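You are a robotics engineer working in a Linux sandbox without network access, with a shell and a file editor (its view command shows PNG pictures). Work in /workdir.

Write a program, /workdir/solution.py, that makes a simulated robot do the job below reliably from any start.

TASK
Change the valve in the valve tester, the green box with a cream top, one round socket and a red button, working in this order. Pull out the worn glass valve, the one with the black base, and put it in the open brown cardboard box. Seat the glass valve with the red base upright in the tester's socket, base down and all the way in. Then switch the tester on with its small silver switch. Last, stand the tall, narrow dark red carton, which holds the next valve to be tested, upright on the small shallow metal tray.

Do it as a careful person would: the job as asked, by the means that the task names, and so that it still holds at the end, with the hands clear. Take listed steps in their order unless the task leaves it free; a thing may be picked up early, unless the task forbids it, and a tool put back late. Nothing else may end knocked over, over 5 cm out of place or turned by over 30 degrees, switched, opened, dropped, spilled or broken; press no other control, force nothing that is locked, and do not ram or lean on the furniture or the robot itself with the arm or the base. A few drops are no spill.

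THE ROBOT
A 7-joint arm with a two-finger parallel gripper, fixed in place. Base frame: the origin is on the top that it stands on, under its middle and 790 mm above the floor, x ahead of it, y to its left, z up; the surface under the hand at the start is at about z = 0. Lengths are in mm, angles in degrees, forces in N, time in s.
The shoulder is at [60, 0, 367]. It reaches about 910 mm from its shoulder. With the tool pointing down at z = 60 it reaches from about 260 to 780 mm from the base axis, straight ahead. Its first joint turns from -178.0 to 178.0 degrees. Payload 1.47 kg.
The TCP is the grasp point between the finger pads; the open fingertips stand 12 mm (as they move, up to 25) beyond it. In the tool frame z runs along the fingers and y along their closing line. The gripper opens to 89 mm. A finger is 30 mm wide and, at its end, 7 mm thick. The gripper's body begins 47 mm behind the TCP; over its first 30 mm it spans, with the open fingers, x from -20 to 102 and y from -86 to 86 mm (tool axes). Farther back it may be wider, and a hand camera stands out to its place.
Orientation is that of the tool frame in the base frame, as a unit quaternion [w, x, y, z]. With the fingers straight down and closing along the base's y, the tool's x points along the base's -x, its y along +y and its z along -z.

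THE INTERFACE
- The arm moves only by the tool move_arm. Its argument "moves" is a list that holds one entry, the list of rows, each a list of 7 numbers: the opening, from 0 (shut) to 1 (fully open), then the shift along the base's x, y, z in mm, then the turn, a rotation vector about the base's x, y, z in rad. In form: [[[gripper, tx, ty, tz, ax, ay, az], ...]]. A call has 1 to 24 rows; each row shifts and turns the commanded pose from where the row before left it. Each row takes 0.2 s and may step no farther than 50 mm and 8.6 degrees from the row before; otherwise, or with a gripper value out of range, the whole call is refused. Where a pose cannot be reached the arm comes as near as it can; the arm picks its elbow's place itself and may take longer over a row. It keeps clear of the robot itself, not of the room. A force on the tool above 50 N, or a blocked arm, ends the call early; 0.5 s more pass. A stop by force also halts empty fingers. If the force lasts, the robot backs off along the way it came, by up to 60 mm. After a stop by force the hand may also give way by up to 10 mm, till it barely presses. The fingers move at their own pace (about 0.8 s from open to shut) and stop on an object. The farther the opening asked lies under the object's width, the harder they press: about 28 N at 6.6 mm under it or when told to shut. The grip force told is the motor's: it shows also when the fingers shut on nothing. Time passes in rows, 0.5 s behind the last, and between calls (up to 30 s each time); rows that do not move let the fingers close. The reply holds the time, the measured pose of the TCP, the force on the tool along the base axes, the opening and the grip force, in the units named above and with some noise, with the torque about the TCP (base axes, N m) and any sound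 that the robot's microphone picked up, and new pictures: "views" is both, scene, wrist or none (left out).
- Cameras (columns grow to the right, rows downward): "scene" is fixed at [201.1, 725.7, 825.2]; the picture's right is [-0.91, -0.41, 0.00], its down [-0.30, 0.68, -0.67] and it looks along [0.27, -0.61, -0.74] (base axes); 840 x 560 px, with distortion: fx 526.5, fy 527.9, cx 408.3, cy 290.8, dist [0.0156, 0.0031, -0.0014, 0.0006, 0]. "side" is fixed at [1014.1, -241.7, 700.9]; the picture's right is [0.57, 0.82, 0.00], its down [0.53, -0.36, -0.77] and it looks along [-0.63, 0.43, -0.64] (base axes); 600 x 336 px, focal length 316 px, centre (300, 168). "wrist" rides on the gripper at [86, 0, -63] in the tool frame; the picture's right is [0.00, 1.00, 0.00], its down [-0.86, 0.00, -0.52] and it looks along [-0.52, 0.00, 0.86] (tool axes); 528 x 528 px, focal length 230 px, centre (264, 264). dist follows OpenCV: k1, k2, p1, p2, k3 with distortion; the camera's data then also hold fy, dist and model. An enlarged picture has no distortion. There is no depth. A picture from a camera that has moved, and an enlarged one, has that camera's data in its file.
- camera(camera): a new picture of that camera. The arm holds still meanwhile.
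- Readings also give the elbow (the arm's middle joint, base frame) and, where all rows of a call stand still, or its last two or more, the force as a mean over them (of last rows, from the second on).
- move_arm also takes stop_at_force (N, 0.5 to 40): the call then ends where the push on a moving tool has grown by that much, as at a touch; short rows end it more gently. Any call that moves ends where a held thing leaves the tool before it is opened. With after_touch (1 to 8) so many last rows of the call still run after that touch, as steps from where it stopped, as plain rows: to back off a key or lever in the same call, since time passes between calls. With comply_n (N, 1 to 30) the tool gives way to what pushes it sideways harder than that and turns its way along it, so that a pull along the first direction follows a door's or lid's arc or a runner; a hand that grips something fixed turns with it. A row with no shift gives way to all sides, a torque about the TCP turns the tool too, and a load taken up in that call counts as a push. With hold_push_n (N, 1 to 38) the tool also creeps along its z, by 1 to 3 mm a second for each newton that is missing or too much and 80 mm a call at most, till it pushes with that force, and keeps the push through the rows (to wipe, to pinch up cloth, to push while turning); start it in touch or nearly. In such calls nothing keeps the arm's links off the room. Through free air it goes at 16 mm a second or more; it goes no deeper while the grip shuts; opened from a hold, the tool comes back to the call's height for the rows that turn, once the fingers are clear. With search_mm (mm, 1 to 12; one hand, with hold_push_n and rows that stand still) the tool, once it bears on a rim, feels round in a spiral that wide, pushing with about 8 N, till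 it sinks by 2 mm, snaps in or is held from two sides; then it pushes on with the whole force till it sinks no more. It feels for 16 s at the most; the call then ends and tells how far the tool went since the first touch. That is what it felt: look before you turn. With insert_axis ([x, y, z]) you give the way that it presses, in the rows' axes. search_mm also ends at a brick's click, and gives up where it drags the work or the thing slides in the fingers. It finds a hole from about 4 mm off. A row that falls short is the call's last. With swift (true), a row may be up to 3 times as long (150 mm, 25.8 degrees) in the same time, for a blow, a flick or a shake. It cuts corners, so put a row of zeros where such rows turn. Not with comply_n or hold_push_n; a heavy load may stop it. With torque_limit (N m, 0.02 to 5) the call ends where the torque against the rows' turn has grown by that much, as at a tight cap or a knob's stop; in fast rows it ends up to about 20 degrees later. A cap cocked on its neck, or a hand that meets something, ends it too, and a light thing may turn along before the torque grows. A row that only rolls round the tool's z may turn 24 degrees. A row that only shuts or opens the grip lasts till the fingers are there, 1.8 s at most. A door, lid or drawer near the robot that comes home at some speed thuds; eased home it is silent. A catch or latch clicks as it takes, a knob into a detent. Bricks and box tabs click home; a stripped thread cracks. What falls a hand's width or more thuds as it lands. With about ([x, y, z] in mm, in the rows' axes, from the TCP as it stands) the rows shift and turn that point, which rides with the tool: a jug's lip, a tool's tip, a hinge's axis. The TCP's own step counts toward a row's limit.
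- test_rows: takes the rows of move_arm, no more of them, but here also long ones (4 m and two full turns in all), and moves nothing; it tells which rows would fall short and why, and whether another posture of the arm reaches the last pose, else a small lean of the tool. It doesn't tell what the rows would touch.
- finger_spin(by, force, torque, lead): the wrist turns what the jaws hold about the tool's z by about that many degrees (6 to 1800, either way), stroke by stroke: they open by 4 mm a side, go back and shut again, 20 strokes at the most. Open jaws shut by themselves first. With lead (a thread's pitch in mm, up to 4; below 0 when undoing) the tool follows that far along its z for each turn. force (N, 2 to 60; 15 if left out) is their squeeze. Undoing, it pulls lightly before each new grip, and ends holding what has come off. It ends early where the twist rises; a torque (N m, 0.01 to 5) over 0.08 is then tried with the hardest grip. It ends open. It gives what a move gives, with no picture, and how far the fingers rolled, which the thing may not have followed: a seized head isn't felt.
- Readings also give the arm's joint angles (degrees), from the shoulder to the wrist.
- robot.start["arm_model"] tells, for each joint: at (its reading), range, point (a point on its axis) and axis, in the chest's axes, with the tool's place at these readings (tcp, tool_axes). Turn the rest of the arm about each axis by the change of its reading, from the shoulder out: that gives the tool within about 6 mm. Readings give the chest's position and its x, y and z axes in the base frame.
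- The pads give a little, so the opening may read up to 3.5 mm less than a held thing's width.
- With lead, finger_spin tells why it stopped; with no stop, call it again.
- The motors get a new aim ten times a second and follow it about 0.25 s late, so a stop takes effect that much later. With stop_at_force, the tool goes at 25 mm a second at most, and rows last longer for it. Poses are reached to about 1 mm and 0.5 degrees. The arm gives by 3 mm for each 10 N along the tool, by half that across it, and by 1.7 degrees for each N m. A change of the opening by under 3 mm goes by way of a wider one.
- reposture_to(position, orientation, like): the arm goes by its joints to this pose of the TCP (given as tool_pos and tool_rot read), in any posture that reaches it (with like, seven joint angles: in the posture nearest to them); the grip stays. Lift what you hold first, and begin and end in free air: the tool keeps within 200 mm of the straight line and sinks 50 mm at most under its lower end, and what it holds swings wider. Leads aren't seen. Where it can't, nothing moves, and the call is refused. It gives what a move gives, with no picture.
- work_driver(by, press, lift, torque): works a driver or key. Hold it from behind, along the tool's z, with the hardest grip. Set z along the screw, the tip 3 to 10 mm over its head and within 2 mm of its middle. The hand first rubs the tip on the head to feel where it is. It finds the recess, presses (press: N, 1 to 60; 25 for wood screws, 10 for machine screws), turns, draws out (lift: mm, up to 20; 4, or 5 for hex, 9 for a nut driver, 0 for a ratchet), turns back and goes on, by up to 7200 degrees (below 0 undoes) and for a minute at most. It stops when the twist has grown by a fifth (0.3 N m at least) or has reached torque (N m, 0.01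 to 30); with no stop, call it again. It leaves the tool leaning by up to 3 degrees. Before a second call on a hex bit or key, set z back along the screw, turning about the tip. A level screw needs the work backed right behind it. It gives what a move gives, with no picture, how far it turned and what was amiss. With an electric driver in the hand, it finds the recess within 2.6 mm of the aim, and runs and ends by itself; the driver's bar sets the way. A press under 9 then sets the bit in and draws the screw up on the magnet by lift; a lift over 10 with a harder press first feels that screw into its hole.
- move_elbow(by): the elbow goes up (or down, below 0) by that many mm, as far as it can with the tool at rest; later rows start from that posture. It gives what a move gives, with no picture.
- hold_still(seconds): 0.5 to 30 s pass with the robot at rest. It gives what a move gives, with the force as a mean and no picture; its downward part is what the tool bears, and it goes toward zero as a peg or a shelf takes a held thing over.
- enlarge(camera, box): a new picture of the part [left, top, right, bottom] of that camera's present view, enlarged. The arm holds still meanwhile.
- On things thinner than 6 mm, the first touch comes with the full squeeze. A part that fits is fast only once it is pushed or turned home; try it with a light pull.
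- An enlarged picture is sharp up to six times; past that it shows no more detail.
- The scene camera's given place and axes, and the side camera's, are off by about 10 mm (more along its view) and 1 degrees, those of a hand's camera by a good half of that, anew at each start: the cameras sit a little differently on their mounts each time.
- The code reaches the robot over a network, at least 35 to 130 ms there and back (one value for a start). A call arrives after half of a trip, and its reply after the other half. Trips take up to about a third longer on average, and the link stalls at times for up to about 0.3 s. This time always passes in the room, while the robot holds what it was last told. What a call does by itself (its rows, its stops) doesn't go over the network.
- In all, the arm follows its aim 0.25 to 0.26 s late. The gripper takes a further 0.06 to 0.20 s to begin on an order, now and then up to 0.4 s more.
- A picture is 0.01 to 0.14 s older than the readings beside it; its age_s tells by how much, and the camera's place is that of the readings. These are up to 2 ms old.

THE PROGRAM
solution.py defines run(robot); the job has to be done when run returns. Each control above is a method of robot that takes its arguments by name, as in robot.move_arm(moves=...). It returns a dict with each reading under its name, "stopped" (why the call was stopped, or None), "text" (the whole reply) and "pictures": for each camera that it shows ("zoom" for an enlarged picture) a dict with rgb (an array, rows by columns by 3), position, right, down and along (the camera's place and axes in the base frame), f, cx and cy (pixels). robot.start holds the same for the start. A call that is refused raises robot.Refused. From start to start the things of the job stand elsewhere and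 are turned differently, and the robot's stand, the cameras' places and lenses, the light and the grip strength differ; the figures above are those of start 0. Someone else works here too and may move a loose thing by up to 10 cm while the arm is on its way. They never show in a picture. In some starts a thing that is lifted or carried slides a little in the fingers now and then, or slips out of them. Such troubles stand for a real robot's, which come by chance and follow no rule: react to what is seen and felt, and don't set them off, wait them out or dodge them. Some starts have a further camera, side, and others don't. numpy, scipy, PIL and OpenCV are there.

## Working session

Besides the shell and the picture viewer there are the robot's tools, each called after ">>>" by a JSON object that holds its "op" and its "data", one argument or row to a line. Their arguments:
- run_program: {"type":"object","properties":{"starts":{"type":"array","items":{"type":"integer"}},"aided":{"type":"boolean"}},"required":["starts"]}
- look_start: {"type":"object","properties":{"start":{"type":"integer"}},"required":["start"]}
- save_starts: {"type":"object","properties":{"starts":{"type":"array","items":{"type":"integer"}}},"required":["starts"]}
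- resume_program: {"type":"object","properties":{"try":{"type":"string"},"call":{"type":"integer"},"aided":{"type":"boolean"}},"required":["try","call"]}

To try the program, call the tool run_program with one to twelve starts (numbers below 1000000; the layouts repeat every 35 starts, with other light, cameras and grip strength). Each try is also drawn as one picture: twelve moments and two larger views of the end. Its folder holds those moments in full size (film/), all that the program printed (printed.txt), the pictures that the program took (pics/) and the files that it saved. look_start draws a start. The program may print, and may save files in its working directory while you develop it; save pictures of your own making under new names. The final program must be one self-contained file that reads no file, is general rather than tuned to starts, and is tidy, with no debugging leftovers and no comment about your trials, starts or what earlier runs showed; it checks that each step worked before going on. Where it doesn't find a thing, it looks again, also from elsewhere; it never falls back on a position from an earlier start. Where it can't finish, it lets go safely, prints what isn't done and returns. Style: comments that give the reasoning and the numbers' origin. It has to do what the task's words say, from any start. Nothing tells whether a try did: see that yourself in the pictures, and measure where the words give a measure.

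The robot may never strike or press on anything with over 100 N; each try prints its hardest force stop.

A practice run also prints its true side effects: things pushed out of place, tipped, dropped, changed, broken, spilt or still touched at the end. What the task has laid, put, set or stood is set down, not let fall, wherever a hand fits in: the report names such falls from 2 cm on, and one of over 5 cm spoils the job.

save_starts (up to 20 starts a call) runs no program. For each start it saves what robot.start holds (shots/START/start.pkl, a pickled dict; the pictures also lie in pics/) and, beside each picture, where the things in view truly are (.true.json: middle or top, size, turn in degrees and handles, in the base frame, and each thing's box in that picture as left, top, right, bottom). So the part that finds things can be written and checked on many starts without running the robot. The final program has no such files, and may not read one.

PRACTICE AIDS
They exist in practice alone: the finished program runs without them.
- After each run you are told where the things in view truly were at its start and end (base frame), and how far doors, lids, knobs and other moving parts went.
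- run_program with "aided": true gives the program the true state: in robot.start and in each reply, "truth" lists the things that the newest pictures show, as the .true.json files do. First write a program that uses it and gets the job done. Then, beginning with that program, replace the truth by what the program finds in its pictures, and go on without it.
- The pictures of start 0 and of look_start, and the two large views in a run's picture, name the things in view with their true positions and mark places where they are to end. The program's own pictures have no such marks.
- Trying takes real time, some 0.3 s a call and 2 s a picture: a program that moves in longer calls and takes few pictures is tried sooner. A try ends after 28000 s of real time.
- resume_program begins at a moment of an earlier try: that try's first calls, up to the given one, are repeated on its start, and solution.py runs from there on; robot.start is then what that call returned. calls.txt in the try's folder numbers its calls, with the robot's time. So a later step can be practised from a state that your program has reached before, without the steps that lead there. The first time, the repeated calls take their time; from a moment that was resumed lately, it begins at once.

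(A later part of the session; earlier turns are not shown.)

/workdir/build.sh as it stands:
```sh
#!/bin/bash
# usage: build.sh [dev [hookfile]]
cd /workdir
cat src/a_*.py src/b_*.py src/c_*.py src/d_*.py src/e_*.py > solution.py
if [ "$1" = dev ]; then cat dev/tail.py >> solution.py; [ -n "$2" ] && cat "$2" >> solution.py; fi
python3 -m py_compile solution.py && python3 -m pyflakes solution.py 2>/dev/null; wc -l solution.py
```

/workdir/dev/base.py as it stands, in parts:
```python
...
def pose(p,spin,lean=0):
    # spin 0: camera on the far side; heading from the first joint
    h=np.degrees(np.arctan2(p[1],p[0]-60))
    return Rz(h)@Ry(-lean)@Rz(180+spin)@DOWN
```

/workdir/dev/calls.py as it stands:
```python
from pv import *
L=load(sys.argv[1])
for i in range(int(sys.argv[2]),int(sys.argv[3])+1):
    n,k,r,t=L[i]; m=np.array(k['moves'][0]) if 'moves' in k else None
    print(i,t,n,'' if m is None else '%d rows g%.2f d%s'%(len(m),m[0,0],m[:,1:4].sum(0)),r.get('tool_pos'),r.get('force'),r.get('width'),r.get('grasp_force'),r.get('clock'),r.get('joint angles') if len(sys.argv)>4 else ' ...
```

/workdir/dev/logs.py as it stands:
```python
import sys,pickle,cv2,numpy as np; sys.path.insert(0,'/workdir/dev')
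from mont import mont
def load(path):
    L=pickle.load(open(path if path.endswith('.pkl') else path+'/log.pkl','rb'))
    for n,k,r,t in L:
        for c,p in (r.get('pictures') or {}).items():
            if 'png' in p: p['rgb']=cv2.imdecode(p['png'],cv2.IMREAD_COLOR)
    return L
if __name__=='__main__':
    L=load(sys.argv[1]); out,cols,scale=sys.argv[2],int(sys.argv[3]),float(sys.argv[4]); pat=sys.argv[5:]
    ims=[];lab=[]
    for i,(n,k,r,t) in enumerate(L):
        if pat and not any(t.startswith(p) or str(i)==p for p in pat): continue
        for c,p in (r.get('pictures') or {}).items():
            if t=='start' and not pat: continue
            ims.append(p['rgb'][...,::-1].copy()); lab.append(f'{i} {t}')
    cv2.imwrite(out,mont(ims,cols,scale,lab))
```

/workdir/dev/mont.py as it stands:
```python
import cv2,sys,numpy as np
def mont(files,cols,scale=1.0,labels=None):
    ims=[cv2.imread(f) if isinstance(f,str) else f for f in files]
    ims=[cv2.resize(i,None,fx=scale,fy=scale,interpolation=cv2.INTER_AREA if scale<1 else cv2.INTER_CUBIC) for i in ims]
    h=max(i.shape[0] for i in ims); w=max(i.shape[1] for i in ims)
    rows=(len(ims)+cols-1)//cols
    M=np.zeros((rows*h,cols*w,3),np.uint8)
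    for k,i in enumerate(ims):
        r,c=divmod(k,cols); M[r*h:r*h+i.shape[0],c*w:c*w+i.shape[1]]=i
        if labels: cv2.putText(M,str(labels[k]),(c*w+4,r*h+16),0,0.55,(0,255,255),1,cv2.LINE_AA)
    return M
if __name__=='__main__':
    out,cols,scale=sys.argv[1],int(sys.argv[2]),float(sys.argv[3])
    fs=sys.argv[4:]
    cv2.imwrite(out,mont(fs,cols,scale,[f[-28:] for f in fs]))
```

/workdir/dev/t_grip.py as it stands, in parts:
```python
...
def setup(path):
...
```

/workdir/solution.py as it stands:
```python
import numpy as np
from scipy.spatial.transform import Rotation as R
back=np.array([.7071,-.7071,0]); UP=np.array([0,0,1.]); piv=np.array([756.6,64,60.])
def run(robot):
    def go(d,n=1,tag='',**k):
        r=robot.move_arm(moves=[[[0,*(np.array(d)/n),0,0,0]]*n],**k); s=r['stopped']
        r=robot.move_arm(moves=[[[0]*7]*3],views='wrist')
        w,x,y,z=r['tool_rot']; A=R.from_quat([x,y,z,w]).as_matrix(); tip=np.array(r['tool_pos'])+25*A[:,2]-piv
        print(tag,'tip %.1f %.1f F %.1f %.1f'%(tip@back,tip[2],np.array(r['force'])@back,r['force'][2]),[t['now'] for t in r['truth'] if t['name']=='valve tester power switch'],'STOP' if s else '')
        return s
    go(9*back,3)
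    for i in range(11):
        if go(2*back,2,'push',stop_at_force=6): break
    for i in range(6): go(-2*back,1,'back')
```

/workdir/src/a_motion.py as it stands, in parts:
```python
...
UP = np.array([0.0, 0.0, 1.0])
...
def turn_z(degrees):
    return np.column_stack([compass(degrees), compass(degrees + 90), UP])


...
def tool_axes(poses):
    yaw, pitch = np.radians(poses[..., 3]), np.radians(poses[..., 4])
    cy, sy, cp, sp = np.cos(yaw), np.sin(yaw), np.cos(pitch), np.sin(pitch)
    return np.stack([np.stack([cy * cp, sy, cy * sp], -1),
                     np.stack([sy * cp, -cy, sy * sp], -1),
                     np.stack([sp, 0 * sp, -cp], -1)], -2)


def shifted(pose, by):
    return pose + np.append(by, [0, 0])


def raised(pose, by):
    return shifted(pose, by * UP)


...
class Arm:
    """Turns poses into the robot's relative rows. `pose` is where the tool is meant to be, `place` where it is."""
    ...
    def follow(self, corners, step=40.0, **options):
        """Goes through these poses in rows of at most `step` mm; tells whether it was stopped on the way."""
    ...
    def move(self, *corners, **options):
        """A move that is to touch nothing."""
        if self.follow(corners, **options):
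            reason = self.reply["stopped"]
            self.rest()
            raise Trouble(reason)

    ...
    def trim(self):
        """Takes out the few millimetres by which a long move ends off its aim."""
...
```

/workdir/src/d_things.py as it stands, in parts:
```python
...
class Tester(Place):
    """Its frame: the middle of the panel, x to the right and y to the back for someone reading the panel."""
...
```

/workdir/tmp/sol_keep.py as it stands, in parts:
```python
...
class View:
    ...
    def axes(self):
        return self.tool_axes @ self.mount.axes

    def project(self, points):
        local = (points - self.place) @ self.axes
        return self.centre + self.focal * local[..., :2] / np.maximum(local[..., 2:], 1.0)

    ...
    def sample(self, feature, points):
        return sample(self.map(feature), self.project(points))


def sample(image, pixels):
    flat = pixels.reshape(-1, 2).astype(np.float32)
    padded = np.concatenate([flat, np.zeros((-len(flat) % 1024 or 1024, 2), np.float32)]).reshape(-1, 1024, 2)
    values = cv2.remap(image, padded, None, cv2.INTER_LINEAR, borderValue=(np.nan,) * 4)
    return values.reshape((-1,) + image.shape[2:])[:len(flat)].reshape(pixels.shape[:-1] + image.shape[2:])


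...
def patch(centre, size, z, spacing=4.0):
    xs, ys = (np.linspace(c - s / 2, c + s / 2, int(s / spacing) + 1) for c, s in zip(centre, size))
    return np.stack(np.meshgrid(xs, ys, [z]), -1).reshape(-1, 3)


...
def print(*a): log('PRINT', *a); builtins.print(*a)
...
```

```bash
cd /workdir; find shots/0 -type f | head; python3 - <<'E'
import json,glob,sys
sys.path.insert(0,'dev')
from logs import load
L=load('runs/020_start11')
seen=set()
for i,(n,k,r,t) in enumerate(L):
    for x in r.get('truth',[]):
        if 'switch' in x['name'] and 85<i<108: print(i,n,t,{a:b for a,b in k.items() if a!='moves'},x)
E
python3 dev/calls.py runs/020_start11 86 104
```

```text
shots/0/start.pkl
shots/0/pics/000_wrist.true.json
shots/0/pics/000_scene.png
shots/0/pics/000_side.true.json
shots/0/pics/000_wrist.json
shots/0/pics/000_scene.json
shots/0/pics/000_scene.true.json
shots/0/pics/000_wrist.png
shots/0/pics/000_side.json
shots/0/pics/000_side.png
86 move_arm switch_on {'stop_at_force': 4} {'name': 'valve tester power switch', 'centre': [753.0, 68.0, 72.0], 'handles': [[751.0, 70.0, 77.0]], 'moves': 'turns', 'axis': [0.71, 0.71, 0.0], 'pivot': [757.0, 64.0, 60.0], 'now': -0.0, 'shut_open': [0.0, 50.0]}
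86 move_arm switch_on {'stop_at_force': 4} {'name': 'pack charger power switch', 'centre': [907.0, 182.0, 42.0], 'handles': [[905.0, 184.0, 47.0]], 'moves': 'turns', 'axis': [0.71, 0.71, 0.0], 'pivot': [911.0, 179.0, 30.0], 'now': -0.0, 'shut_open': [0.0, 50.0]}
87 move_arm switch_on {} {'name': 'valve tester power switch', 'centre': [753.0, 68.0, 72.0], 'handles': [[751.0, 70.0, 77.0]], 'moves': 'turns', 'axis': [0.71, 0.71, 0.0], 'pivot': [757.0, 64.0, 60.0], 'now': -0.0, 'shut_open': [0.0, 50.0]}
87 move_arm switch_on {} {'name': 'pack charger power switch', 'centre': [907.0, 182.0, 42.0], 'handles': [[905.0, 184.0, 47.0]], 'moves': 'turns', 'axis': [0.71, 0.71, 0.0], 'pivot': [911.0, 179.0, 30.0], 'now': -0.0, 'shut_open': [0.0, 50.0]}
88 move_arm switch_on {} {'name': 'valve tester power switch', 'centre': [753.0, 68.0, 72.0], 'handles': [[751.0, 70.0, 77.0]], 'moves': 'turns', 'axis': [0.71, 0.71, 0.0], 'pivot': [757.0, 64.0, 60.0], 'now': -0.0, 'shut_open': [0.0, 50.0]}
88 move_arm switch_on {} {'name': 'pack charger power switch', 'centre': [907.0, 182.0, 42.0], 'handles': [[905.0, 184.0, 47.0]], 'moves': 'turns', 'axis': [0.71, 0.71, 0.0], 'pivot': [911.0, 179.0, 30.0], 'now': -0.0, 'shut_open': [0.0, 50.0]}
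89 move_arm switch_on {} {'name': 'valve tester power switch', 'centre': [753.0, 68.0, 72.0], 'handles': [[751.0, 70.0, 77.0]], 'moves': 'turns', 'axis': [0.71, 0.71, 0.0], 'pivot': [757.0, 64.0, 60.0], 'now': -0.0, 'shut_open': [0.0, 50.0]}
89 move_arm switch_on {} {'name': 'pack charger power switch', 'centre': [907.0, 182.0, 42.0], 'handles': [[905.0, 184.0, 47.0]], 'moves': 'turns', 'axis': [0.71, 0.71, 0.0], 'pivot': [911.0, 179.0, 30.0], 'now': -0.0, 'shut_open': [0.0, 50.0]}
90 move_arm switch_on {'stop_at_force': 12} {'name': 'valve tester power switch', 'centre': [759.0, 61.0, 72.0], 'handles': [[761.0, 60.0, 78.0]], 'moves': 'turns', 'axis': [0.71, 0.71, 0.0], 'pivot': [757.0, 64.0, 60.0], 'now': 42.1, 'shut_open': [0.0, 50.0]}
90 move_arm switch_on {'stop_at_force': 12} {'name': 'pack charger power switch', 'centre': [907.0, 182.0, 42.0], 'handles': [[905.0, 184.0, 47.0]], 'moves': 'turns', 'axis': [0.71, 0.71, 0.0], 'pivot': [911.0, 179.0, 30.0], 'now': -0.0, 'shut_open': [0.0, 50.0]}
91 move_arm switch_on {'stop_at_force': 5} {'name': 'valve tester power switch', 'centre': [760.0, 60.0, 72.0], 'handles': [[762.0, 58.0, 77.0]], 'moves': 'turns', 'axis': [0.71, 0.71, 0.0], 'pivot': [757.0, 64.0, 60.0], 'now': 50.0, 'shut_open': [0.0, 50.0]}
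91 move_arm switch_on {'stop_at_force': 5} {'name': 'pack charger power switch', 'centre': [907.0, 182.0, 42.0], 'handles': [[905.0, 184.0, 47.0]], 'moves': 'turns', 'axis': [0.71, 0.71, 0.0], 'pivot': [911.0, 179.0, 30.0], 'now': -0.0, 'shut_open': [0.0, 50.0]}
92 move_arm switch_on {} {'name': 'valve tester power switch', 'centre': [753.0, 68.0, 72.0], 'handles': [[751.0, 70.0, 77.0]], 'moves': 'turns', 'axis': [0.71, 0.71, 0.0], 'pivot': [757.0, 64.0, 60.0], 'now': 0.1, 'shut_open': [0.0, 50.0]}
92 move_arm switch_on {} {'name': 'pack charger power switch', 'centre': [907.0, 182.0, 42.0], 'handles': [[905.0, 184.0, 47.0]], 'moves': 'turns', 'axis': [0.71, 0.71, 0.0], 'pivot': [911.0, 179.0, 30.0], 'now': -0.0, 'shut_open': [0.0, 50.0]}
93 move_arm switch_on {} {'name': 'valve tester power switch', 'centre': [753.0, 68.0, 72.0], 'handles': [[751.0, 70.0, 77.0]], 'moves': 'turns', 'axis': [0.71, 0.71, 0.0], 'pivot': [757.0, 64.0, 60.0], 'now': 0.1, 'shut_open': [0.0, 50.0]}
93 move_arm switch_on {} {'name': 'pack charger power switch', 'centre': [907.0, 182.0, 42.0], 'handles': [[905.0, 184.0, 47.0]], 'moves': 'turns', 'axis': [0.71, 0.71, 0.0], 'pivot': [911.0, 179.0, 30.0], 'now': -0.0, 'shut_open': [0.0, 50.0]}
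94 move_arm look_at {} {'name': 'valve tester power switch', 'centre': [753.0, 68.0, 72.0], 'handles': [[751.0, 70.0, 77.0]], 'moves': 'turns', 'axis': [0.71, 0.71, 0.0], 'pivot': [757.0, 64.0, 60.0], 'now': 0.1, 'shut_open': [0.0, 50.0]}
94 move_arm look_at {} {'name': 'soldering station power switch', 'centre': [577.0, -155.0, 64.0], 'handles': [[573.0, -152.0, 68.0]], 'moves': 'turns', 'axis': [0.71, 0.71, 0.0], 'pivot': [583.0, -162.0, 55.0], 'now': -0.0, 'shut_open': [0.0, 50.0]}
95 move_arm look_at {'views': 'wrist'} {'name': 'valve tester power switch', 'centre': [753.0, 68.0, 72.0], 'handles': [[751.0, 70.0, 77.0]], 'moves': 'turns', 'axis': [0.71, 0.71, 0.0], 'pivot': [757.0, 64.0, 60.0], 'now': 0.1, 'shut_open': [0.0, 50.0]}
95 move_arm look_at {'views': 'wrist'} {'name': 'soldering station power switch', 'centre': [577.0, -155.0, 64.0], 'handles': [[573.0, -152.0, 68.0]], 'moves': 'turns', 'axis': [0.71, 0.71, 0.0], 'pivot': [583.0, -162.0, 55.0], 'now': -0.0, 'shut_open': [0.0, 50.0]}
96 move_arm switch_on {} {'name': 'valve tester power switch', 'centre': [753.0, 68.0, 72.0], 'handles': [[751.0, 70.0, 77.0]], 'moves': 'turns', 'axis': [0.71, 0.71, 0.0], 'pivot': [757.0, 64.0, 60.0], 'now': 0.1, 'shut_open': [0.0, 50.0]}
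96 move_arm switch_on {} {'name': 'pack charger power switch', 'centre': [907.0, 182.0, 42.0], 'handles': [[905.0, 184.0, 47.0]], 'moves': 'turns', 'axis': [0.71, 0.71, 0.0], 'pivot': [911.0, 179.0, 30.0], 'now': -0.0, 'shut_open': [0.0, 50.0]}
97 move_arm confirm_Tester {'views': 'wrist'} {'name': 'valve tester power switch', 'centre': [753.0, 68.0, 72.0], 'handles': [[751.0, 70.0, 77.0]], 'moves': 'turns', 'axis': [0.71, 0.71, 0.0], 'pivot': [757.0, 64.0, 60.0], 'now': 0.1, 'shut_open': [0.0, 50.0]}
97 move_arm confirm_Tester {'views': 'wrist'} {'name': 'pack charger power switch', 'centre': [907.0, 182.0, 42.0], 'handles': [[905.0, 184.0, 47.0]], 'moves': 'turns', 'axis': [0.71, 0.71, 0.0], 'pivot': [911.0, 179.0, 30.0], 'now': -0.0, 'shut_open': [0.0, 50.0]}
98 move_arm switch_on {} {'name': 'valve tester power switch', 'centre': [753.0, 68.0, 72.0], 'handles': [[751.0, 70.0, 77.0]], 'moves': 'turns', 'axis': [0.71, 0.71, 0.0], 'pivot': [757.0, 64.0, 60.0], 'now': 0.1, 'shut_open': [0.0, 50.0]}
98 move_arm switch_on {} {'name': 'pack charger power switch', 'centre': [907.0, 182.0, 42.0], 'handles': [[905.0, 184.0, 47.0]], 'moves': 'turns', 'axis': [0.71, 0.71, 0.0], 'pivot': [911.0, 179.0, 30.0], 'now': -0.0, 'shut_open': [0.0, 50.0]}
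99 move_arm switch_on {'stop_at_force': 4} {'name': 'valve tester power switch', 'centre': [753.0, 68.0, 72.0], 'handles': [[751.0, 70.0, 77.0]], 'moves': 'turns', 'axis': [0.71, 0.71, 0.0], 'pivot': [757.0, 64.0, 60.0], 'now': 0.1, 'shut_open': [0.0, 50.0]}
99 move_arm switch_on {'stop_at_force': 4} {'name': 'pack charger power switch', 'centre': [907.0, 182.0, 42.0], 'handles': [[905.0, 184.0, 47.0]], 'moves': 'turns', 'axis': [0.71, 0.71, 0.0], 'pivot': [911.0, 179.0, 30.0], 'now': -0.0, 'shut_open': [0.0, 50.0]}
100 move_arm switch_on {} {'name': 'valve tester power switch', 'centre': [753.0, 68.0, 72.0], 'handles': [[751.0, 70.0, 77.0]], 'moves': 'turns', 'axis': [0.71, 0.71, 0.0], 'pivot': [757.0, 64.0, 60.0], 'now': 0.1, 'shut_open': [0.0, 50.0]}
100 move_arm switch_on {} {'name': 'pack charger power switch', 'centre': [907.0, 182.0, 42.0], 'handles': [[905.0, 184.0, 47.0]], 'moves': 'turns', 'axis': [0.71, 0.71, 0.0], 'pivot': [911.0, 179.0, 30.0], 'now': -0.0, 'shut_open': [0.0, 50.0]}
101 move_arm switch_on {} {'name': 'valve tester power switch', 'centre': [753.0, 68.0, 72.0], 'handles': [[751.0, 70.0, 77.0]], 'moves': 'turns', 'axis': [0.71, 0.71, 0.0], 'pivot': [757.0, 64.0, 60.0], 'now': 0.1, 'shut_open': [0.0, 50.0]}
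101 move_arm switch_on {} {'name': 'pack charger power switch', 'centre': [907.0, 182.0, 42.0], 'handles': [[905.0, 184.0, 47.0]], 'moves': 'turns', 'axis': [0.71, 0.71, 0.0], 'pivot': [911.0, 179.0, 30.0], 'now': -0.0, 'shut_open': [0.0, 50.0]}
102 move_arm switch_on {'stop_at_force': 12} {'name': 'valve tester power switch', 'centre': [760.0, 61.0, 72.0], 'handles': [[761.0, 60.0, 78.0]], 'moves': 'turns', 'axis': [0.71, 0.71, 0.0], 'pivot': [757.0, 64.0, 60.0], 'now': 43.8, 'shut_open': [0.0, 50.0]}
102 move_arm switch_on {'stop_at_force': 12} {'name': 'pack charger power switch', 'centre': [907.0, 182.0, 42.0], 'handles': [[905.0, 184.0, 47.0]], 'moves': 'turns', 'axis': [0.71, 0.71, 0.0], 'pivot': [911.0, 179.0, 30.0], 'now': -0.0, 'shut_open': [0.0, 50.0]}
103 move_arm switch_on {'stop_at_force': 6} {'name': 'valve tester power switch', 'centre': [760.0, 60.0, 72.0], 'handles': [[762.0, 58.0, 77.0]], 'moves': 'turns', 'axis': [0.71, 0.71, 0.0], 'pivot': [757.0, 64.0, 60.0], 'now': 50.0, 'shut_open': [0.0, 50.0]}
103 move_arm switch_on {'stop_at_force': 6} {'name': 'pack charger power switch', 'centre': [907.0, 182.0, 42.0], 'handles': [[905.0, 184.0, 47.0]], 'moves': 'turns', 'axis': [0.71, 0.71, 0.0], 'pivot': [911.0, 179.0, 30.0], 'now': -0.0, 'shut_open': [0.0, 50.0]}
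104 move_arm switch_on {} {'name': 'valve tester power switch', 'centre': [753.0, 68.0, 72.0], 'handles': [[751.0, 70.0, 77.0]], 'moves': 'turns', 'axis': [0.71, 0.71, 0.0], 'pivot': [757.0, 64.0, 60.0], 'now': 0.1, 'shut_open': [0.0, 50.0]}
104 move_arm switch_on {} {'name': 'pack charger power switch', 'centre': [907.0, 182.0, 42.0], 'handles': [[905.0, 184.0, 47.0]], 'moves': 'turns', 'axis': [0.71, 0.71, 0.0], 'pivot': [911.0, 179.0, 30.0], 'now': -0.0, 'shut_open': [0.0, 50.0]}
105 move_arm switch_on {} {'name': 'valve tester power switch', 'centre': [753.0, 68.0, 72.0], 'handles': [[751.0, 70.0, 77.0]], 'moves': 'turns', 'axis': [0.71, 0.71, 0.0], 'pivot': [757.0, 64.0, 60.0], 'now': 0.1, 'shut_open': [0.0, 50.0]}
105 move_arm switch_on {} {'name': 'pack charger power switch', 'centre': [907.0, 182.0, 42.0], 'handles': [[905.0, 184.0, 47.0]], 'moves': 'turns', 'axis': [0.71, 0.71, 0.0], 'pivot': [911.0, 179.0, 30.0], 'now': -0.0, 'shut_open': [0.0, 50.0]}
106 move_arm look_at {} {'name': 'valve tester power switch', 'centre': [753.0, 68.0, 72.0], 'handles': [[751.0, 70.0, 77.0]], 'moves': 'turns', 'axis': [0.71, 0.71, 0.0], 'pivot': [757.0, 64.0, 60.0], 'now': 0.1, 'shut_open': [0.0, 50.0]}
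106 move_arm look_at {} {'name': 'soldering station power switch', 'centre': [577.0, -155.0, 64.0], 'handles': [[573.0, -152.0, 68.0]], 'moves': 'turns', 'axis': [0.71, 0.71, 0.0], 'pivot': [583.0, -162.0, 55.0], 'now': -0.0, 'shut_open': [0.0, 50.0]}
107 move_arm look_at {'views': 'wrist'} {'name': 'valve tester power switch', 'centre': [753.0, 68.0, 72.0], 'handles': [[751.0, 70.0, 77.0]], 'moves': 'turns', 'axis': [0.71, 0.71, 0.0], 'pivot': [757.0, 64.0, 60.0], 'now': 0.1, 'shut_open': [0.0, 50.0]}
107 move_arm look_at {'views': 'wrist'} {'name': 'soldering station power switch', 'centre': [577.0, -155.0, 64.0], 'handles': [[573.0, -152.0, 68.0]], 'moves': 'turns', 'axis': [0.71, 0.71, 0.0], 'pivot': [583.0, -162.0, 55.0], 'now': -0.0, 'shut_open': [0.0, 50.0]}
86 switch_on move_arm 8 rows g0.00 d[ -0.5   0.3 -70. ] [727.4, 81.6, 97.9] [-0.2, -0.3, -0.3] 0.0 20.9 184.2  
87 switch_on move_arm 2 rows g0.00 d[ 2.1  0.9 -0.8] [730.0, 82.8, 96.8] [0.2, 0.6, -0.5] 0.0 21.0 185.2  
88 switch_on move_arm 2 rows g0.00 d[-0.5 -0.3  0.3] [729.0, 82.9, 96.8] [-0.4, -0.4, 0.8] 0.0 20.5 186.2  
89 switch_on move_arm 2 rows g0.00 d[ 0.5 -0.4  0.3] [729.3, 82.3, 97.1] [-0.4, -0.3, -0.7] 0.0 21.4 187.3  
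90 switch_on move_arm 6 rows g0.00 d[ 16.2 -16.3   0. ] [748.4, 65.0, 100.3] [0.3, 0.0, 2.8] 0.0 21.4 189.1  
91 switch_on move_arm 10 rows g0.00 d[ 4.2 -4.2  0. ] [749.7, 62.9, 99.5] [-0.5, 0.4, 2.3] 0.0 21.5 191.7  stopped in row 10: the force on the tool
92 switch_on move_arm 7 rows g0.00 d[-20.2  19.6  67.6] [728.5, 82.2, 164.1] [-0.2, -0.9, -0.7] 0.0 21.2 193.7  
93 switch_on move_arm 1 rows g1.00 d[0. 0. 0.] [728.7, 82.2, 164.6] [0.0, 0.7, 0.3] 88.5 0.2 195.5  
94 look_at move_arm 9 rows g1.00 d[-121.4  -98.7   32.9] [607.5, -16.0, 197.7] [-0.4, 0.4, 1.2] 88.5 0.2 198.0  
95 look_at move_arm 2 rows g1.00 d[0. 0. 0.] [607.8, -16.0, 197.6] [0.2, 0.1, -0.8] 88.5 0.0 199.0  
96 switch_on move_arm 9 rows g1.00 d[121.5  98.7 -32.9] [729.8, 81.8, 164.9] [0.0, -0.5, 0.3] 88.5 0.3 201.5  
97 confirm_Tester move_arm 2 rows g1.00 d[0. 0. 0.] [729.6, 81.8, 164.8] [-0.6, 0.8, 0.3] 88.5 0.2 202.5  
98 switch_on move_arm 1 rows g0.00 d[0. 0. 0.] [729.6, 81.8, 164.7] [0.6, -0.3, 0.7] 0.0 23.1 204.4  
99 switch_on move_arm 8 rows g0.00 d[ -0.3  -0.3 -70. ] [730.1, 82.3, 94.7] [0.7, 0.7, -0.8] 0.0 22.3 207.8  
100 switch_on move_arm 2 rows g0.00 d[-0.8 -0.1  2.4] [729.1, 82.8, 97.0] [-1.0, 0.1, -0.7] 0.0 22.9 208.9  
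101 switch_on move_arm 2 rows g0.00 d[ 0.2 -0.6  0.1] [729.0, 81.7, 96.8] [0.1, 0.0, 0.2] 0.0 22.9 209.9  
102 switch_on move_arm 6 rows g0.00 d[ 16.2 -16.3   0. ] [747.8, 64.0, 99.9] [1.9, 0.4, 2.9] 0.0 22.8 211.7  
103 switch_on move_arm 12 rows g0.00 d[ 4.9 -5.   0. ] [749.2, 62.3, 99.3] [-0.8, 0.2, 2.0] 0.0 22.8 214.6  stopped in row 11: the force on the tool
104 switch_on move_arm 7 rows g0.00 d[-19.9  19.9  67.8] [728.4, 81.3, 164.1] [-0.3, -0.7, -0.3] 0.0 22.9 216.6  
```

```bash
cd /workdir; python3 - <<'E'
import sys,glob,pickle,re
for d in sorted(glob.glob('runs/020_*')+glob.glob('runs/019_*')+glob.glob('runs/018_*')+glob.glob('runs/017_*')):
    try: L=pickle.load(open(d+'/log.pkl','rb'))
    except: continue
    out=[]
    for i,(n,k,r,t) in enumerate(L):
        if t=='switch_on' and (k.get('stop_at_force',0) in (5,6,7,8,12) or L[i-1][1].get('stop_at_force',0) in (5,6,7,8)):
            now=[x['now'] for x in r.get('truth',[]) if x['name']=='valve tester power switch']
            snd=[l.strip()[:40] for l in r['text'].split('\n') if 'sound' in l]
            out.append('%s%s%s'%('S' if r['stopped'] else '',now,snd or ''))
    print(d[5:],' '.join(out))
L=pickle.load(open('runs/020_start11/log.pkl','rb'))
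print(L[91][2]['text'][:1200])
E
```

```text
017_start105 [36.3] [50.0] [49.2]
017_start11 [40.6] S[50.0] [50.0]
017_start13 [50.0] S[50.0] [50.0]
017_start46 [42.7] S[50.0] [49.6]
017_start5 [39.4] [50.0] [50.0]
017_start53 [42.8] S[50.0] [50.0]
019_start11 [39.3] [50.0] [50.0]
019_start140 [50.0] S[50.0] [50.0]
019_start151 [37.2] [50.0] [49.6]
019_start46 [39.7] [50.0] [50.0]
019_start48 [40.0] S[50.0] [50.0]
019_start81 [44.9] S[50.0] [49.6]
020_start11 [42.1] S[50.0] [0.1] [43.8] S[50.0] [0.1]
020_start140 [34.4] [50.0] [50.0]
020_start143 [41.6] S[50.0] [49.7]
020_start147 [50.0] S[50.0] [50.0]
020_start150 [32.6] [49.2] [50.0]
020_start154 [37.6] [50.0] [50.0]
020_start157 [42.8] S[50.0] [0.1] [33.6] [50.0] [50.0]
020_start81 [40.6] S[50.0] [50.0]
clock: 191.7
tool_pos: [749.7, 62.9, 99.5]
tool_rot: [-0.052, 0.915, 0.38, 0.121]
force: [-0.5, 0.4, 2.3]
ft_torque: [-0.02, 0.0, 0.0]
width: 0.0
grasp_force: 21.5
joint angles: [-6.0, 54.1, 12.1, 79.4, 1.6, 36.5, -46.1]
elbow: [327.3, -14.7, 499.9]
joints allow a turn about the tool's z of: [250.0, -150.0]
chest position: [0.1, -0.1, 367.1]
chest axes: [[1.0, 0.0, 0.0001], [0.0, 1.0, 0.0], [-0.0001, 0.0, 1.0]]
heard: click
stopped in row 10: the force on the tool changed by as much as was asked; the commanded pose now lies on the row's line, as far along as the tool got
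```

```bash
cd /workdir; python3 - <<'E'
import sys,glob,pickle,re
for d in sorted(glob.glob('runs/02[0]_*')+glob.glob('runs/01[2-9]_*')):
    try: L=pickle.load(open(d+'/log.pkl','rb'))
    except: continue
    out=[]
    for i,(n,k,r,t) in enumerate(L):
        if t=='switch_on' and (k.get('stop_at_force',0) in (5,6,7,8,12) or L[i-1][1].get('stop_at_force',0) in (5,6,7,8)):
            now=[x['now'] for x in r.get('truth',[]) if x['name']=='valve tester power switch']
            snd=[l.strip()[7:40] for l in r['text'].split('\n') if 'heard' in l]
            out.append('%s%s%s'%('S' if r['stopped'] else '',now,''.join(snd)))
    if out: print(d[5:],' '.join(out))
L=pickle.load(open('runs/020_start11/log.pkl','rb'))
print(L[91][2].keys(), L[91][2].get('heard'))
for i,(n,k,r,t) in enumerate(L):
    if 'heard' in r.get('text',''): print(i,t,r.get('heard'))
E
```

```text
012_start35 [44.1] S[50.0]click [50.0]
012_start36 [39.1] [50.0]click [50.0]
012_start39 [38.7] S[50.0]click [50.0]
012_start51 [50.0]click S[50.0] [50.0]
012_start53 [50.0]click S[50.0] [50.0]
012_start54 [50.0]click S[50.0] [50.0]
012_start74 [41.3] S[50.0]click [50.0]
012_start85 [39.1] S[50.0]click [49.4]
012_start86 [44.3] S[50.0]click [50.0]
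013_start0 [39.9] [50.0]click [50.0]
013_start11 [38.1] [50.0]click [49.5]
013_start13 [38.6] [50.0]click [50.0]
013_start18 [42.2] S[50.0]click [0.1]click [42.1] S[50.0]click [49.8]
013_start9 [43.4] S[50.0]click [49.5]
014_start71 [40.1] S[50.0]click [50.0]
014_start76 [38.8] S[50.0]click [0.1]click [39.9] S[50.0]click [50.0]
014_start77 [38.7] [50.0]click [49.4]
014_start79 [50.0]click S[50.0] [50.0]
014_start82 [50.0]click S[50.0] [50.0]
014_start87 [42.4] S[50.0]click [50.0]
014_start89 [38.5] [50.0]click [50.0]
015_start0 [40.5] S[50.0]click [49.5]
015_start1 [50.0]click S[50.0] [50.0]
015_start11 [40.4] S[50.0]click [50.0]
015_start13 [40.4] S[50.0]click [49.5]
015_start19 [50.0]click S[50.0] [50.0]
015_start53 [50.0]click S[50.0] [50.0]
016_start105 [37.6] [49.1]click [50.0]
016_start108 [39.3] S[50.0]click [0.0]click [42.0] S[50.0]click [50.0]
016_start109 [38.5] S[50.0]click [0.0]click [34.2] [50.0]click [50.0]
016_start115 [50.0]click S[50.0] [50.0]
016_start44 [34.9] [50.0]click [50.0]
016_start46 [44.0] S[50.0]click [49.9]
017_start105 [36.3] [50.0]click [49.2]
017_start11 [40.6] S[50.0]click [50.0]
017_start13 [50.0]click S[50.0] [50.0]
017_start46 [42.7] S[50.0]click [49.6]
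017_start5 [39.4] [50.0]click [50.0]
017_start53 [42.8] S[50.0]click [50.0]
019_start11 [39.3] [50.0]click [50.0]
019_start140 [50.0]click S[50.0] [50.0]
019_start151 [37.2] [50.0]click [49.6]
019_start46 [39.7] [50.0]click [50.0]
019_start48 [40.0] S[50.0]click [50.0]
019_start81 [44.9] S[50.0]click [49.6]
020_start11 [42.1] S[50.0]click [0.1]click [43.8] S[50.0]click [0.1]click
020_start140 [34.4] [50.0]click [50.0]
020_start143 [41.6] S[50.0]click [49.7]
020_start147 [50.0]click S[50.0] [50.0]
020_start150 [32.6] [49.2]click [50.0]
020_start154 [37.6] [50.0]click [50.0]
020_start157 [42.8] S[50.0]click [0.1]click [33.6] [50.0]click [50.0]
020_start81 [40.6] S[50.0]click [50.0]
dict_keys(['stopped', 'text', 'clock', 'tool_pos', 'tool_rot', 'force', 'ft_torque', 'width', 'grasp_force', 'joint angles', 'elbow', "joints allow a turn about the tool's z of", 'chest position', 'chest axes', 'heard', 'stopped in row 10', 'truth', 'pictures']) click
91 switch_on click
92 switch_on click
103 switch_on click
104 switch_on click
```

```bash
cd /workdir; cat > dev/sw_test.py <<'E'

back=np.array([.7071,-.7071,0]); right=np.array([-.7071,-.7071,0]); piv=np.array([756.6,64,60.])
def run(robot):
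    arm=Arm(robot); arm.opening=0; base=arm.pose.copy(); base[4]=15; rng=np.random.default_rng(1)
    def P(b,z,r=0):
        p=base.copy(); p[:3]=piv+b*back+z*UP+r*right-25*tool_axes(p)[:,2]; return p
    def now(): return [t['now'] for t in arm.reply['truth'] if t['name']=='valve tester power switch'][0]
    def tip():
        t=arm.place+25*arm.axes[:,2]-piv; return '%.1f,%.1f'%(t@back,t[2])
    def off():
        arm.move(P(-32,45),P(32,45),P(32,12),step=15); arm.trim(); arm.follow([P(8,12)],step=4,stop_at_force=12); arm.move(P(20,12),P(20,45),step=15)
    for trial in range(16):
        z=(13,11,14,10)[trial%4]; db,r=rng.normal(0,1,2)
        arm.move(P(-32+db,45,r),step=20); arm.move(P(-32+db,z,r),step=10); arm.trim(); pose=arm.pose.copy()
        out='z%d db%.1f'%(z,db)
        for reach in (18,)+tuple(np.arange(19.5,33,1.5)):
            s=arm.follow([shifted(pose,reach*back)],step=3,stop_at_force=10)
            if s or arm.reply.get('heard'): break
        out+=' reach %.1f %s %s now %.0f tip %s F%s'%(reach,'S' if s else '',arm.reply.get('heard'),now(),tip(),arm.reply['force'])
        arm.move(shifted(arm.pose,-6*back),step=1); out+=' | %s %.0f'%(arm.reply.get('heard'),now())
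        arm.move(raised(arm.pose,35),step=15); out+=' | %s %.0f'%(arm.reply.get('heard'),now())
        if now()>25: off(); out+=' off %.0f'%now()
        print(out)
E
cat src/a_motion.py dev/sw_test.py > solution.py
```

```text
(no output)
```

>>> {"op": "resume_program", "data": {
  "try": "020_start11",
  "call": 89,
  "aided": true
}}

```text
start 11: the program ran to its end; ended at 488 s after 223 calls; force stops 0; side effects: none; picture: runs/022_start11/film.png
truly, at the start (base frame, mm): power valve middle [732.0, -53.0, 105.0], turned -45.0 degrees; mailing carton middle [397.0, 440.0, 50.0], turned -83.0 degrees; power valve middle [565.0, 297.0, 41.0], turned -151.0 degrees; valve tester socket top [732.0, -53.0, 63.0], turned -135.0 degrees; valve tester power switch middle [753.0, 68.0, 72.0], turned to -0.0 degrees (shut 0.0, open 50.0); boxed power valve middle [559.0, 75.0, 48.0], turned -60.0 degrees; parts tray middle [667.0, 130.0, 7.0], turned -53.0 degrees; metronome pendulum catch middle [446.0, 148.0, 202.0], turned to -0.0 degrees (shut 0.0, open 70.0); metronome pendulum middle [440.0, 154.0, 131.0], turned to 0.0 degrees (shut -28.0, open 28.0)
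truly, at the end (base frame, mm): power valve middle [399.0, 435.0, 47.0], turned 46.0 degrees; mailing carton middle [397.0, 440.0, 50.0], turned -83.0 degrees; power valve middle [734.0, -53.0, 105.0], turned 148.0 degrees; valve tester socket top [732.0, -53.0, 63.0], turned -135.0 degrees; valve tester power switch middle [753.0, 68.0, 72.0], turned to -0.0 degrees (shut 0.0, open 50.0); boxed power valve middle [559.0, 75.0, 48.0], turned -60.0 degrees; parts tray middle [667.0, 130.0, 7.0], turned -53.0 degrees; valve tester test button middle [714.0, 36.0, 63.0], slid to -0.0 (shut 0.0, open 2.0); valve tester middle [735.0, -14.0, 39.0], turned -135.0 degrees; pack charger middle [898.0, 121.0, 24.0], turned -135.0 degrees; valve tester cord middle [831.0, -100.0, 9.0]; battery meter middle [764.0, 227.0, 22.0], turned -135.0 degrees; battery meter test button middle [724.0, 229.0, 29.0], slid to -0.0 (shut 0.0, open 2.0); pack charger power switch middle [907.0, 182.0, 42.0], turned to -0.0 degrees (shut 0.0, open 50.0); pack charger cord middle [979.0, 48.0, 9.0]; soldering iron cord middle [581.0, -77.0, 11.0]
truly, parts that move: valve tester power switch turns from 0 (shut) to 50 (open) degrees: -0 at the start, -0 to 50 on the way, -0 at the end; metronome pendulum catch turns from 0 (shut) to 70 (open) degrees: -0 at the start, -0 to -0 on the way, -0 at the end; metronome pendulum turns from -28 (shut) to 28 (open) degrees: 0 at the start, 0 to 0 on the way, 0 at the end; valve tester test button slides from 0 (shut) to 2 (open) mm: -0 at the start, -0 to -0 on the way, -0 at the end; battery meter test button slides from 0 (shut) to 2 (open) mm: -0 at the start, -0 to -0 on the way, -0 at the end; pack charger power switch turns from 0 (shut) to 50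 (open) degrees: -0 at the start, -0 to -0 on the way, -0 at the end; bench lamp power switch turns from 0 (shut) to 50 (open) degrees: 50 at the start, 50 to 50 on the way, 50 at the end
z13 db0.3 reach 24.0  click now 50 tip -7.3,13.1 F[0.7, -0.1, 0.6] | None 50 | None 50 off 0
z11 db0.3 reach 18.0  click now 50 tip -13.1,10.7 F[-0.3, 0.1, 0.6] | None 50 | None 50 off 0
z14 db0.9 reach 27.0  click now 46 tip -3.1,15.7 F[0.6, -0.9, 2.6] | None 50 | None 50 off 0
z10 db-0.5 reach 18.0  click now 50 tip -12.5,9.8 F[-0.1, 0.6, 0.3] | None 50 | None 50 off -0
z13 db0.4 reach 24.0  click now 49 tip -5.8,15.2 F[0.6, -0.4, 3.2] | None 49 | None 49 off 0
z11 db0.0 reach 19.5  click now 50 tip -12.7,9.9 F[0.5, -0.1, 1.1] | None 50 | None 50 off 50
z14 db-0.7 reach 31.5  None now 50 tip -6.4,13.7 F[-11.4, 1.5, 5.7] | None 50 | None 50 off 0
z10 db-0.5 reach 18.0  click now 50 tip -15.7,9.7 F[0.1, -0.1, -0.3] | None 50 | None 50 off 0
z13 db0.0 reach 27.0  click now 49 tip -2.3,15.5 F[0.6, -1.1, 3.4] | None 50 | None 50 off -0
z11 db-0.8 reach 18.0  click now 50 tip -15.0,11.5 F[-0.2, 0.4, -0.6] | None 50 | None 50 off 50
z14 db0.0 reach 31.5  None now 50 tip -6.1,13.8 F[-11.5, 2.8, 6.1] | None 50 | None 50 off -0
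z10 db1.3 reach 18.0  click now 50 tip -12.1,8.1 F[-0.2, -0.3, 0.2] | None 50 | None 50 off 50
z13 db-2.7 reach 31.5  None now 50 tip -6.4,13.6 F[-5.9, 2.8, 1.1] | None 50 | None 50 off 0
z11 db-0.2 reach 18.0  click now 50 tip -14.0,11.0 F[0.1, 1.0, 0.3] | None 50 | None 50 off 0
z14 db0.2 reach 27.0  click now 50 tip -2.0,15.5 F[0.4, -0.9, 3.5] | None 50 | None 50 off 0
z10 db2.1 reach 18.0  click now 50 tip -12.0,10.4 F[0.0, 0.2, -0.5] | None 50 | None 50 off -0
```

```bash
cd /workdir; ./build.sh >/dev/null; sed -n 1,60p dev/t_grip.py; cat dev/sub.py; nproc; free -g | head -2
```

```text
"""replays check_grip on logged pictures: collects (view, believed-in-hand, truth-in-hand)"""
from pv import *
import re
def setup(path):
    r=Run(path); f=f'/workdir/tmp/cal_{r.name}.npy'
    sv=r.views('survey')
    r.mount.bench_tint=np.zeros(2)
    r.mount.bench_tint=np.nanmedian([sample(tint(v),v.project(GROUND[40:130:2,80:190:2])) for v in sv[:12]],(0,1,2))
    if os.path.exists(f): r.mount.correct(np.load(f))
    else:
        t=Tester([*r.panel[:2],0],turn_z(r.panel[2])); t=t.calibrated(sv[:12]); t.calibrated(sv[:12]+r.views('look_from','look_at')[:3]); np.save(f,r.mount.fix)
    for v in r.V: v.maps.clear()
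    return r
def cases(r,kind):
    name={RedValve:'power valve',Carton:'boxed power valve'}[kind]; out=[]; ref=None
    for v in r.V:
        u=tr(v,name,v.tool_place)
        if u is None or np.linalg.norm(np.array(u['centre'])-v.tool_place)>60: continue
        if v.tag=='confirm_'+kind.__name__: ref=(v,u)
        if v.tag=='check_grip' and ref: out.append((v,u,ref))
    return out
if __name__=='__main__':
    data=[]
    for p in sys.argv[1:]:
        r=setup(p)
        for kind in (RedValve,Carton):
            for v,u,ref in cases(r,kind):
                v.maps.clear(); ref[0].maps.clear(); data.append((r.name,kind.__name__,v,u,ref))
                print(r.name,kind.__name__,v.i,v.tool_axes.T@(np.array(u['centre'])-v.tool_place),u['tilt'],'ref',ref[0].tool_axes.T@(np.array(ref[1]['centre'])-ref[0].tool_place),'pitch %.0f'%np.degrees(np.arcsin(v.tool_axes[2,0])),u.keys() if len(data)==1 else '')
def sub(p,*pairs):
    s=open(p).read()
    for old,new in pairs:
        assert s.count(old)==1,(p,old,s.count(old)); s=s.replace(old,new)
    open(p,'w').write(s)
2
               total        used        free      shared  buff/cache   available
Mem:               3           0           3           0           0           3
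```

```bash
cd /workdir/dev; cat pv.py; cat > t_on.py <<'E'
from t_grip import *
import glob
data=[]
for p in sorted(glob.glob('/workdir/runs/01[2-9]_*')+glob.glob('/workdir/runs/020_*')):
    if not os.path.exists(p+'/log.pkl'): continue
    try: r=setup(p)
    except Exception as e: print(p,e); continue
    te=Tester([*r.panel[:2],0],turn_z(r.panel[2]))
    sw=[i for i,(n,k,x,t) in enumerate(r.L) if t=='switch_on']
    if not sw: continue
    for v in r.V:
        first = v.tag in('look_at','look_from') and (r.L[v.i-2][3]=='switch_on' or r.L[v.i-3][3]=='switch_on')
        calib = v.tag in('look_at','look_from') and v.i<sw[0] and v.i<40
        if not(first or calib): continue
        now=[t['now'] for t in r.L[v.i][2].get('truth',[]) if t['name']=='valve tester power switch']
        on=bool(now and now[0]>25) if now else first
        pts=te.at(patch((0,0),(200,170),60,1)); img=sample(v.rgb.astype(np.float32),v.project(pts)).reshape(171,201,3)
        msk=np.isfinite(sample(v.map(brightness),v.project(pts))).reshape(171,201)
        data.append((r.name,v.i,first,on,img,msk,r.mount.bench_tint.copy())); v.maps.clear()
pickle.dump(data,open('/workdir/tmp/on.pkl','wb')); print(len(data))
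E
time python3 t_on.py 2>&1 | tail
```

```text
import sys,glob,pickle,time,os; sys.path.insert(0,'/workdir/dev')
for _f in sorted(glob.glob('/workdir/src/[a-e]_*.py')): exec(compile(open(_f).read(),_f,'exec'))
from logs import load; from mont import mont
np.set_printoptions(precision=1,suppress=True,linewidth=200)
class Run:
        s.name=path.split('/')[-1]; L=load(path); s.L=L
        class R: start=L[0][2]
        s.arm=arm=Arm(R); s.mount=Mount(arm); s.V=[]; s.truth={}
        for i,(n,k,r,t) in enumerate(L[1:],1):
            if 'tool_pos' in r: arm.read(r)
            for c,p in (r.get('pictures') or {}).items():
                if c in('wrist','zoom'):
                    v=View(p,arm,s.mount); v.tag=t; v.i=i; v.truth=r.get('truth',[]); s.V.append(v)
        for v in s.views('survey')[::-1]:
            for t in v.truth:
                c=np.array(t.get('centre',t.get('top',[0,0,0]))); n=t['name']
                n={'mailing carton':'box','boxed power valve':'carton','parts tray':'tray','valve tester socket':'socket','valve tester':'tester'}.get(n,n)
                if n=='power valve': n='worn' if c[2]>80 else 'red'
                if n=='radio microphone pack': n+=str(c[0])
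                s.truth[n]=dict(t,c=c)
        so=s.truth['socket']['c']; s.panel=np.array([*(so+turn_z(-135)@[-30,-25,0])[:2],-135.])
        f=f'/workdir/tmp/fix_{s.name}.npy'
        if os.path.exists(f): s.mount.correct(np.load(f))
    def views(s,*tags): return [v for v in s.V if v.tag in tags]
RUNS=sorted(glob.glob('/workdir/runs/007_*'))
def ortho(v,spot,size,z,res=0.5):
    u,w=np.meshgrid(np.arange(-size[0]/2,size[0]/2,res)+res/2,-np.arange(-size[1]/2,size[1]/2,res)-res/2)
    return cv2.remap(v.rgb[...,::-1].copy(),v.project(placed(np.stack([u,w,0*u+z],-1),spot)).astype(np.float32),None,cv2.INTER_CUBIC)
def bench(r):
    r.mount.bench_tint=np.zeros(2)
    g=np.stack(np.meshgrid(np.arange(300,750,10.),np.arange(0,550,10.),[0.]),-1).reshape(-1,3)
    r.mount.bench_tint=np.nanmedian(np.concatenate([sample(tint(v).astype(np.float32),v.project(g)) for v in r.views('survey')]),0)
def show(m,lo=0,hi=1): 
    im=cv2.cvtColor((ramp(np.nan_to_num(m),lo,hi)*255).astype(np.uint8),cv2.COLOR_GRAY2BGR); im[np.isnan(m)]=(90,0,0); return im
def bgr(v,gain=1): return cv2.convertScaleAbs(v.rgb[...,::-1].copy(),alpha=gain)
def dots(im,px,col=(0,255,0)):
    for p in px: cv2.circle(im,(int(p[0]*4),int(p[1]*4)),5,col,-1,cv2.LINE_AA,2)
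    return im
def tr(v,name,near):
    c=[t for t in v.truth if t['name']==name]; return min(c,key=lambda t:np.linalg.norm(np.array(t['centre'])-near)) if c else None
/workdir/runs/016_start46 the valve tester isn't seen well
/workdir/runs/017_start46 the valve tester isn't seen well
/workdir/runs/019_start46 the valve tester isn't seen well
206
real	1m25.164s
user	1m54.784s
sys	0m4.574s
```

```bash
cd /workdir/dev; head -12 ../runs/019_start46/trace.txt | cut -c1-200; cat > t_on2.py <<'E'
from pv import *
D=pickle.load(open('/workdir/tmp/on.pkl','rb'))
F=[d for d in D if d[2]]
ims=[np.uint8(np.nan_to_num(d[4])[::-1,:,::-1]).copy() for d in F[::2][:24]+[d for d in F if not d[3]]]
lab=[f'{d[0][4:]} {d[3]}' for d in F[::2][:24]+[d for d in F if not d[3]]]
cv2.imwrite('/workdir/tmp/m1.png',mont(ims,7,1,lab))
E
python3 t_on2.py
```

```text
HOOK 397 (<class '<run_path>.Carton'>, 0.0, 28)
      fit 0.89 Box[398.8 440.9   0. ] y97 t0 err[ 1.8  0.9 -0. ] tt0
      fit 0.57 Box[415.7 463.3   0. ] y7 t0 err[18.7 23.3  0. ] tt0
      fit 0.33 Box[376.6 458.3   0. ] y7 t0 err[-20.4  18.3   0. ] tt0
[33-32 t64 c6.7] recognise(Box, Plan) -> Box[398.8 440.9   0. ] y97 t0 err[ 1.8  0.9 -0. ] tt0 
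      fit 0.91 Tray[665.8 130.1   0. ] y127 t0 err[-1.2  0.1  0. ] tt0
[33-32 t64 c11.3] recognise(Tray, Plan) -> Tray[665.8 130.1   0. ] y127 t0 err[-1.2  0.1  0. ] tt0 
      fit 0.81 Carton[558.4  74.8   0. ] y30 t0 err[-0.6 -0.2 -0.5] tt0
[33-32 t64 c2.0] recognise(Carton, Plan) -> Carton[558.4  74.8   0. ] y30 t0 err[-0.6 -0.2 -0.5] tt0 
      fit 0.86 RedValve[565.5 296.3   0. ] y0 t0 err[ 0.5 -0.7 -0.5] tt0
[33-32 t64 c1.7] recognise(RedValve, Plan) -> RedValve[565.5 296.3   0. ] y0 t0 err[ 0.5 -0.7 -0.5] tt0 
[33-32 t64 c0.4] recognise(WornValve, Plan) -> WornValve[731.9 -52.9  64. ] y0 t0 err[-0.1  0.1 -0.5] tt0 
```

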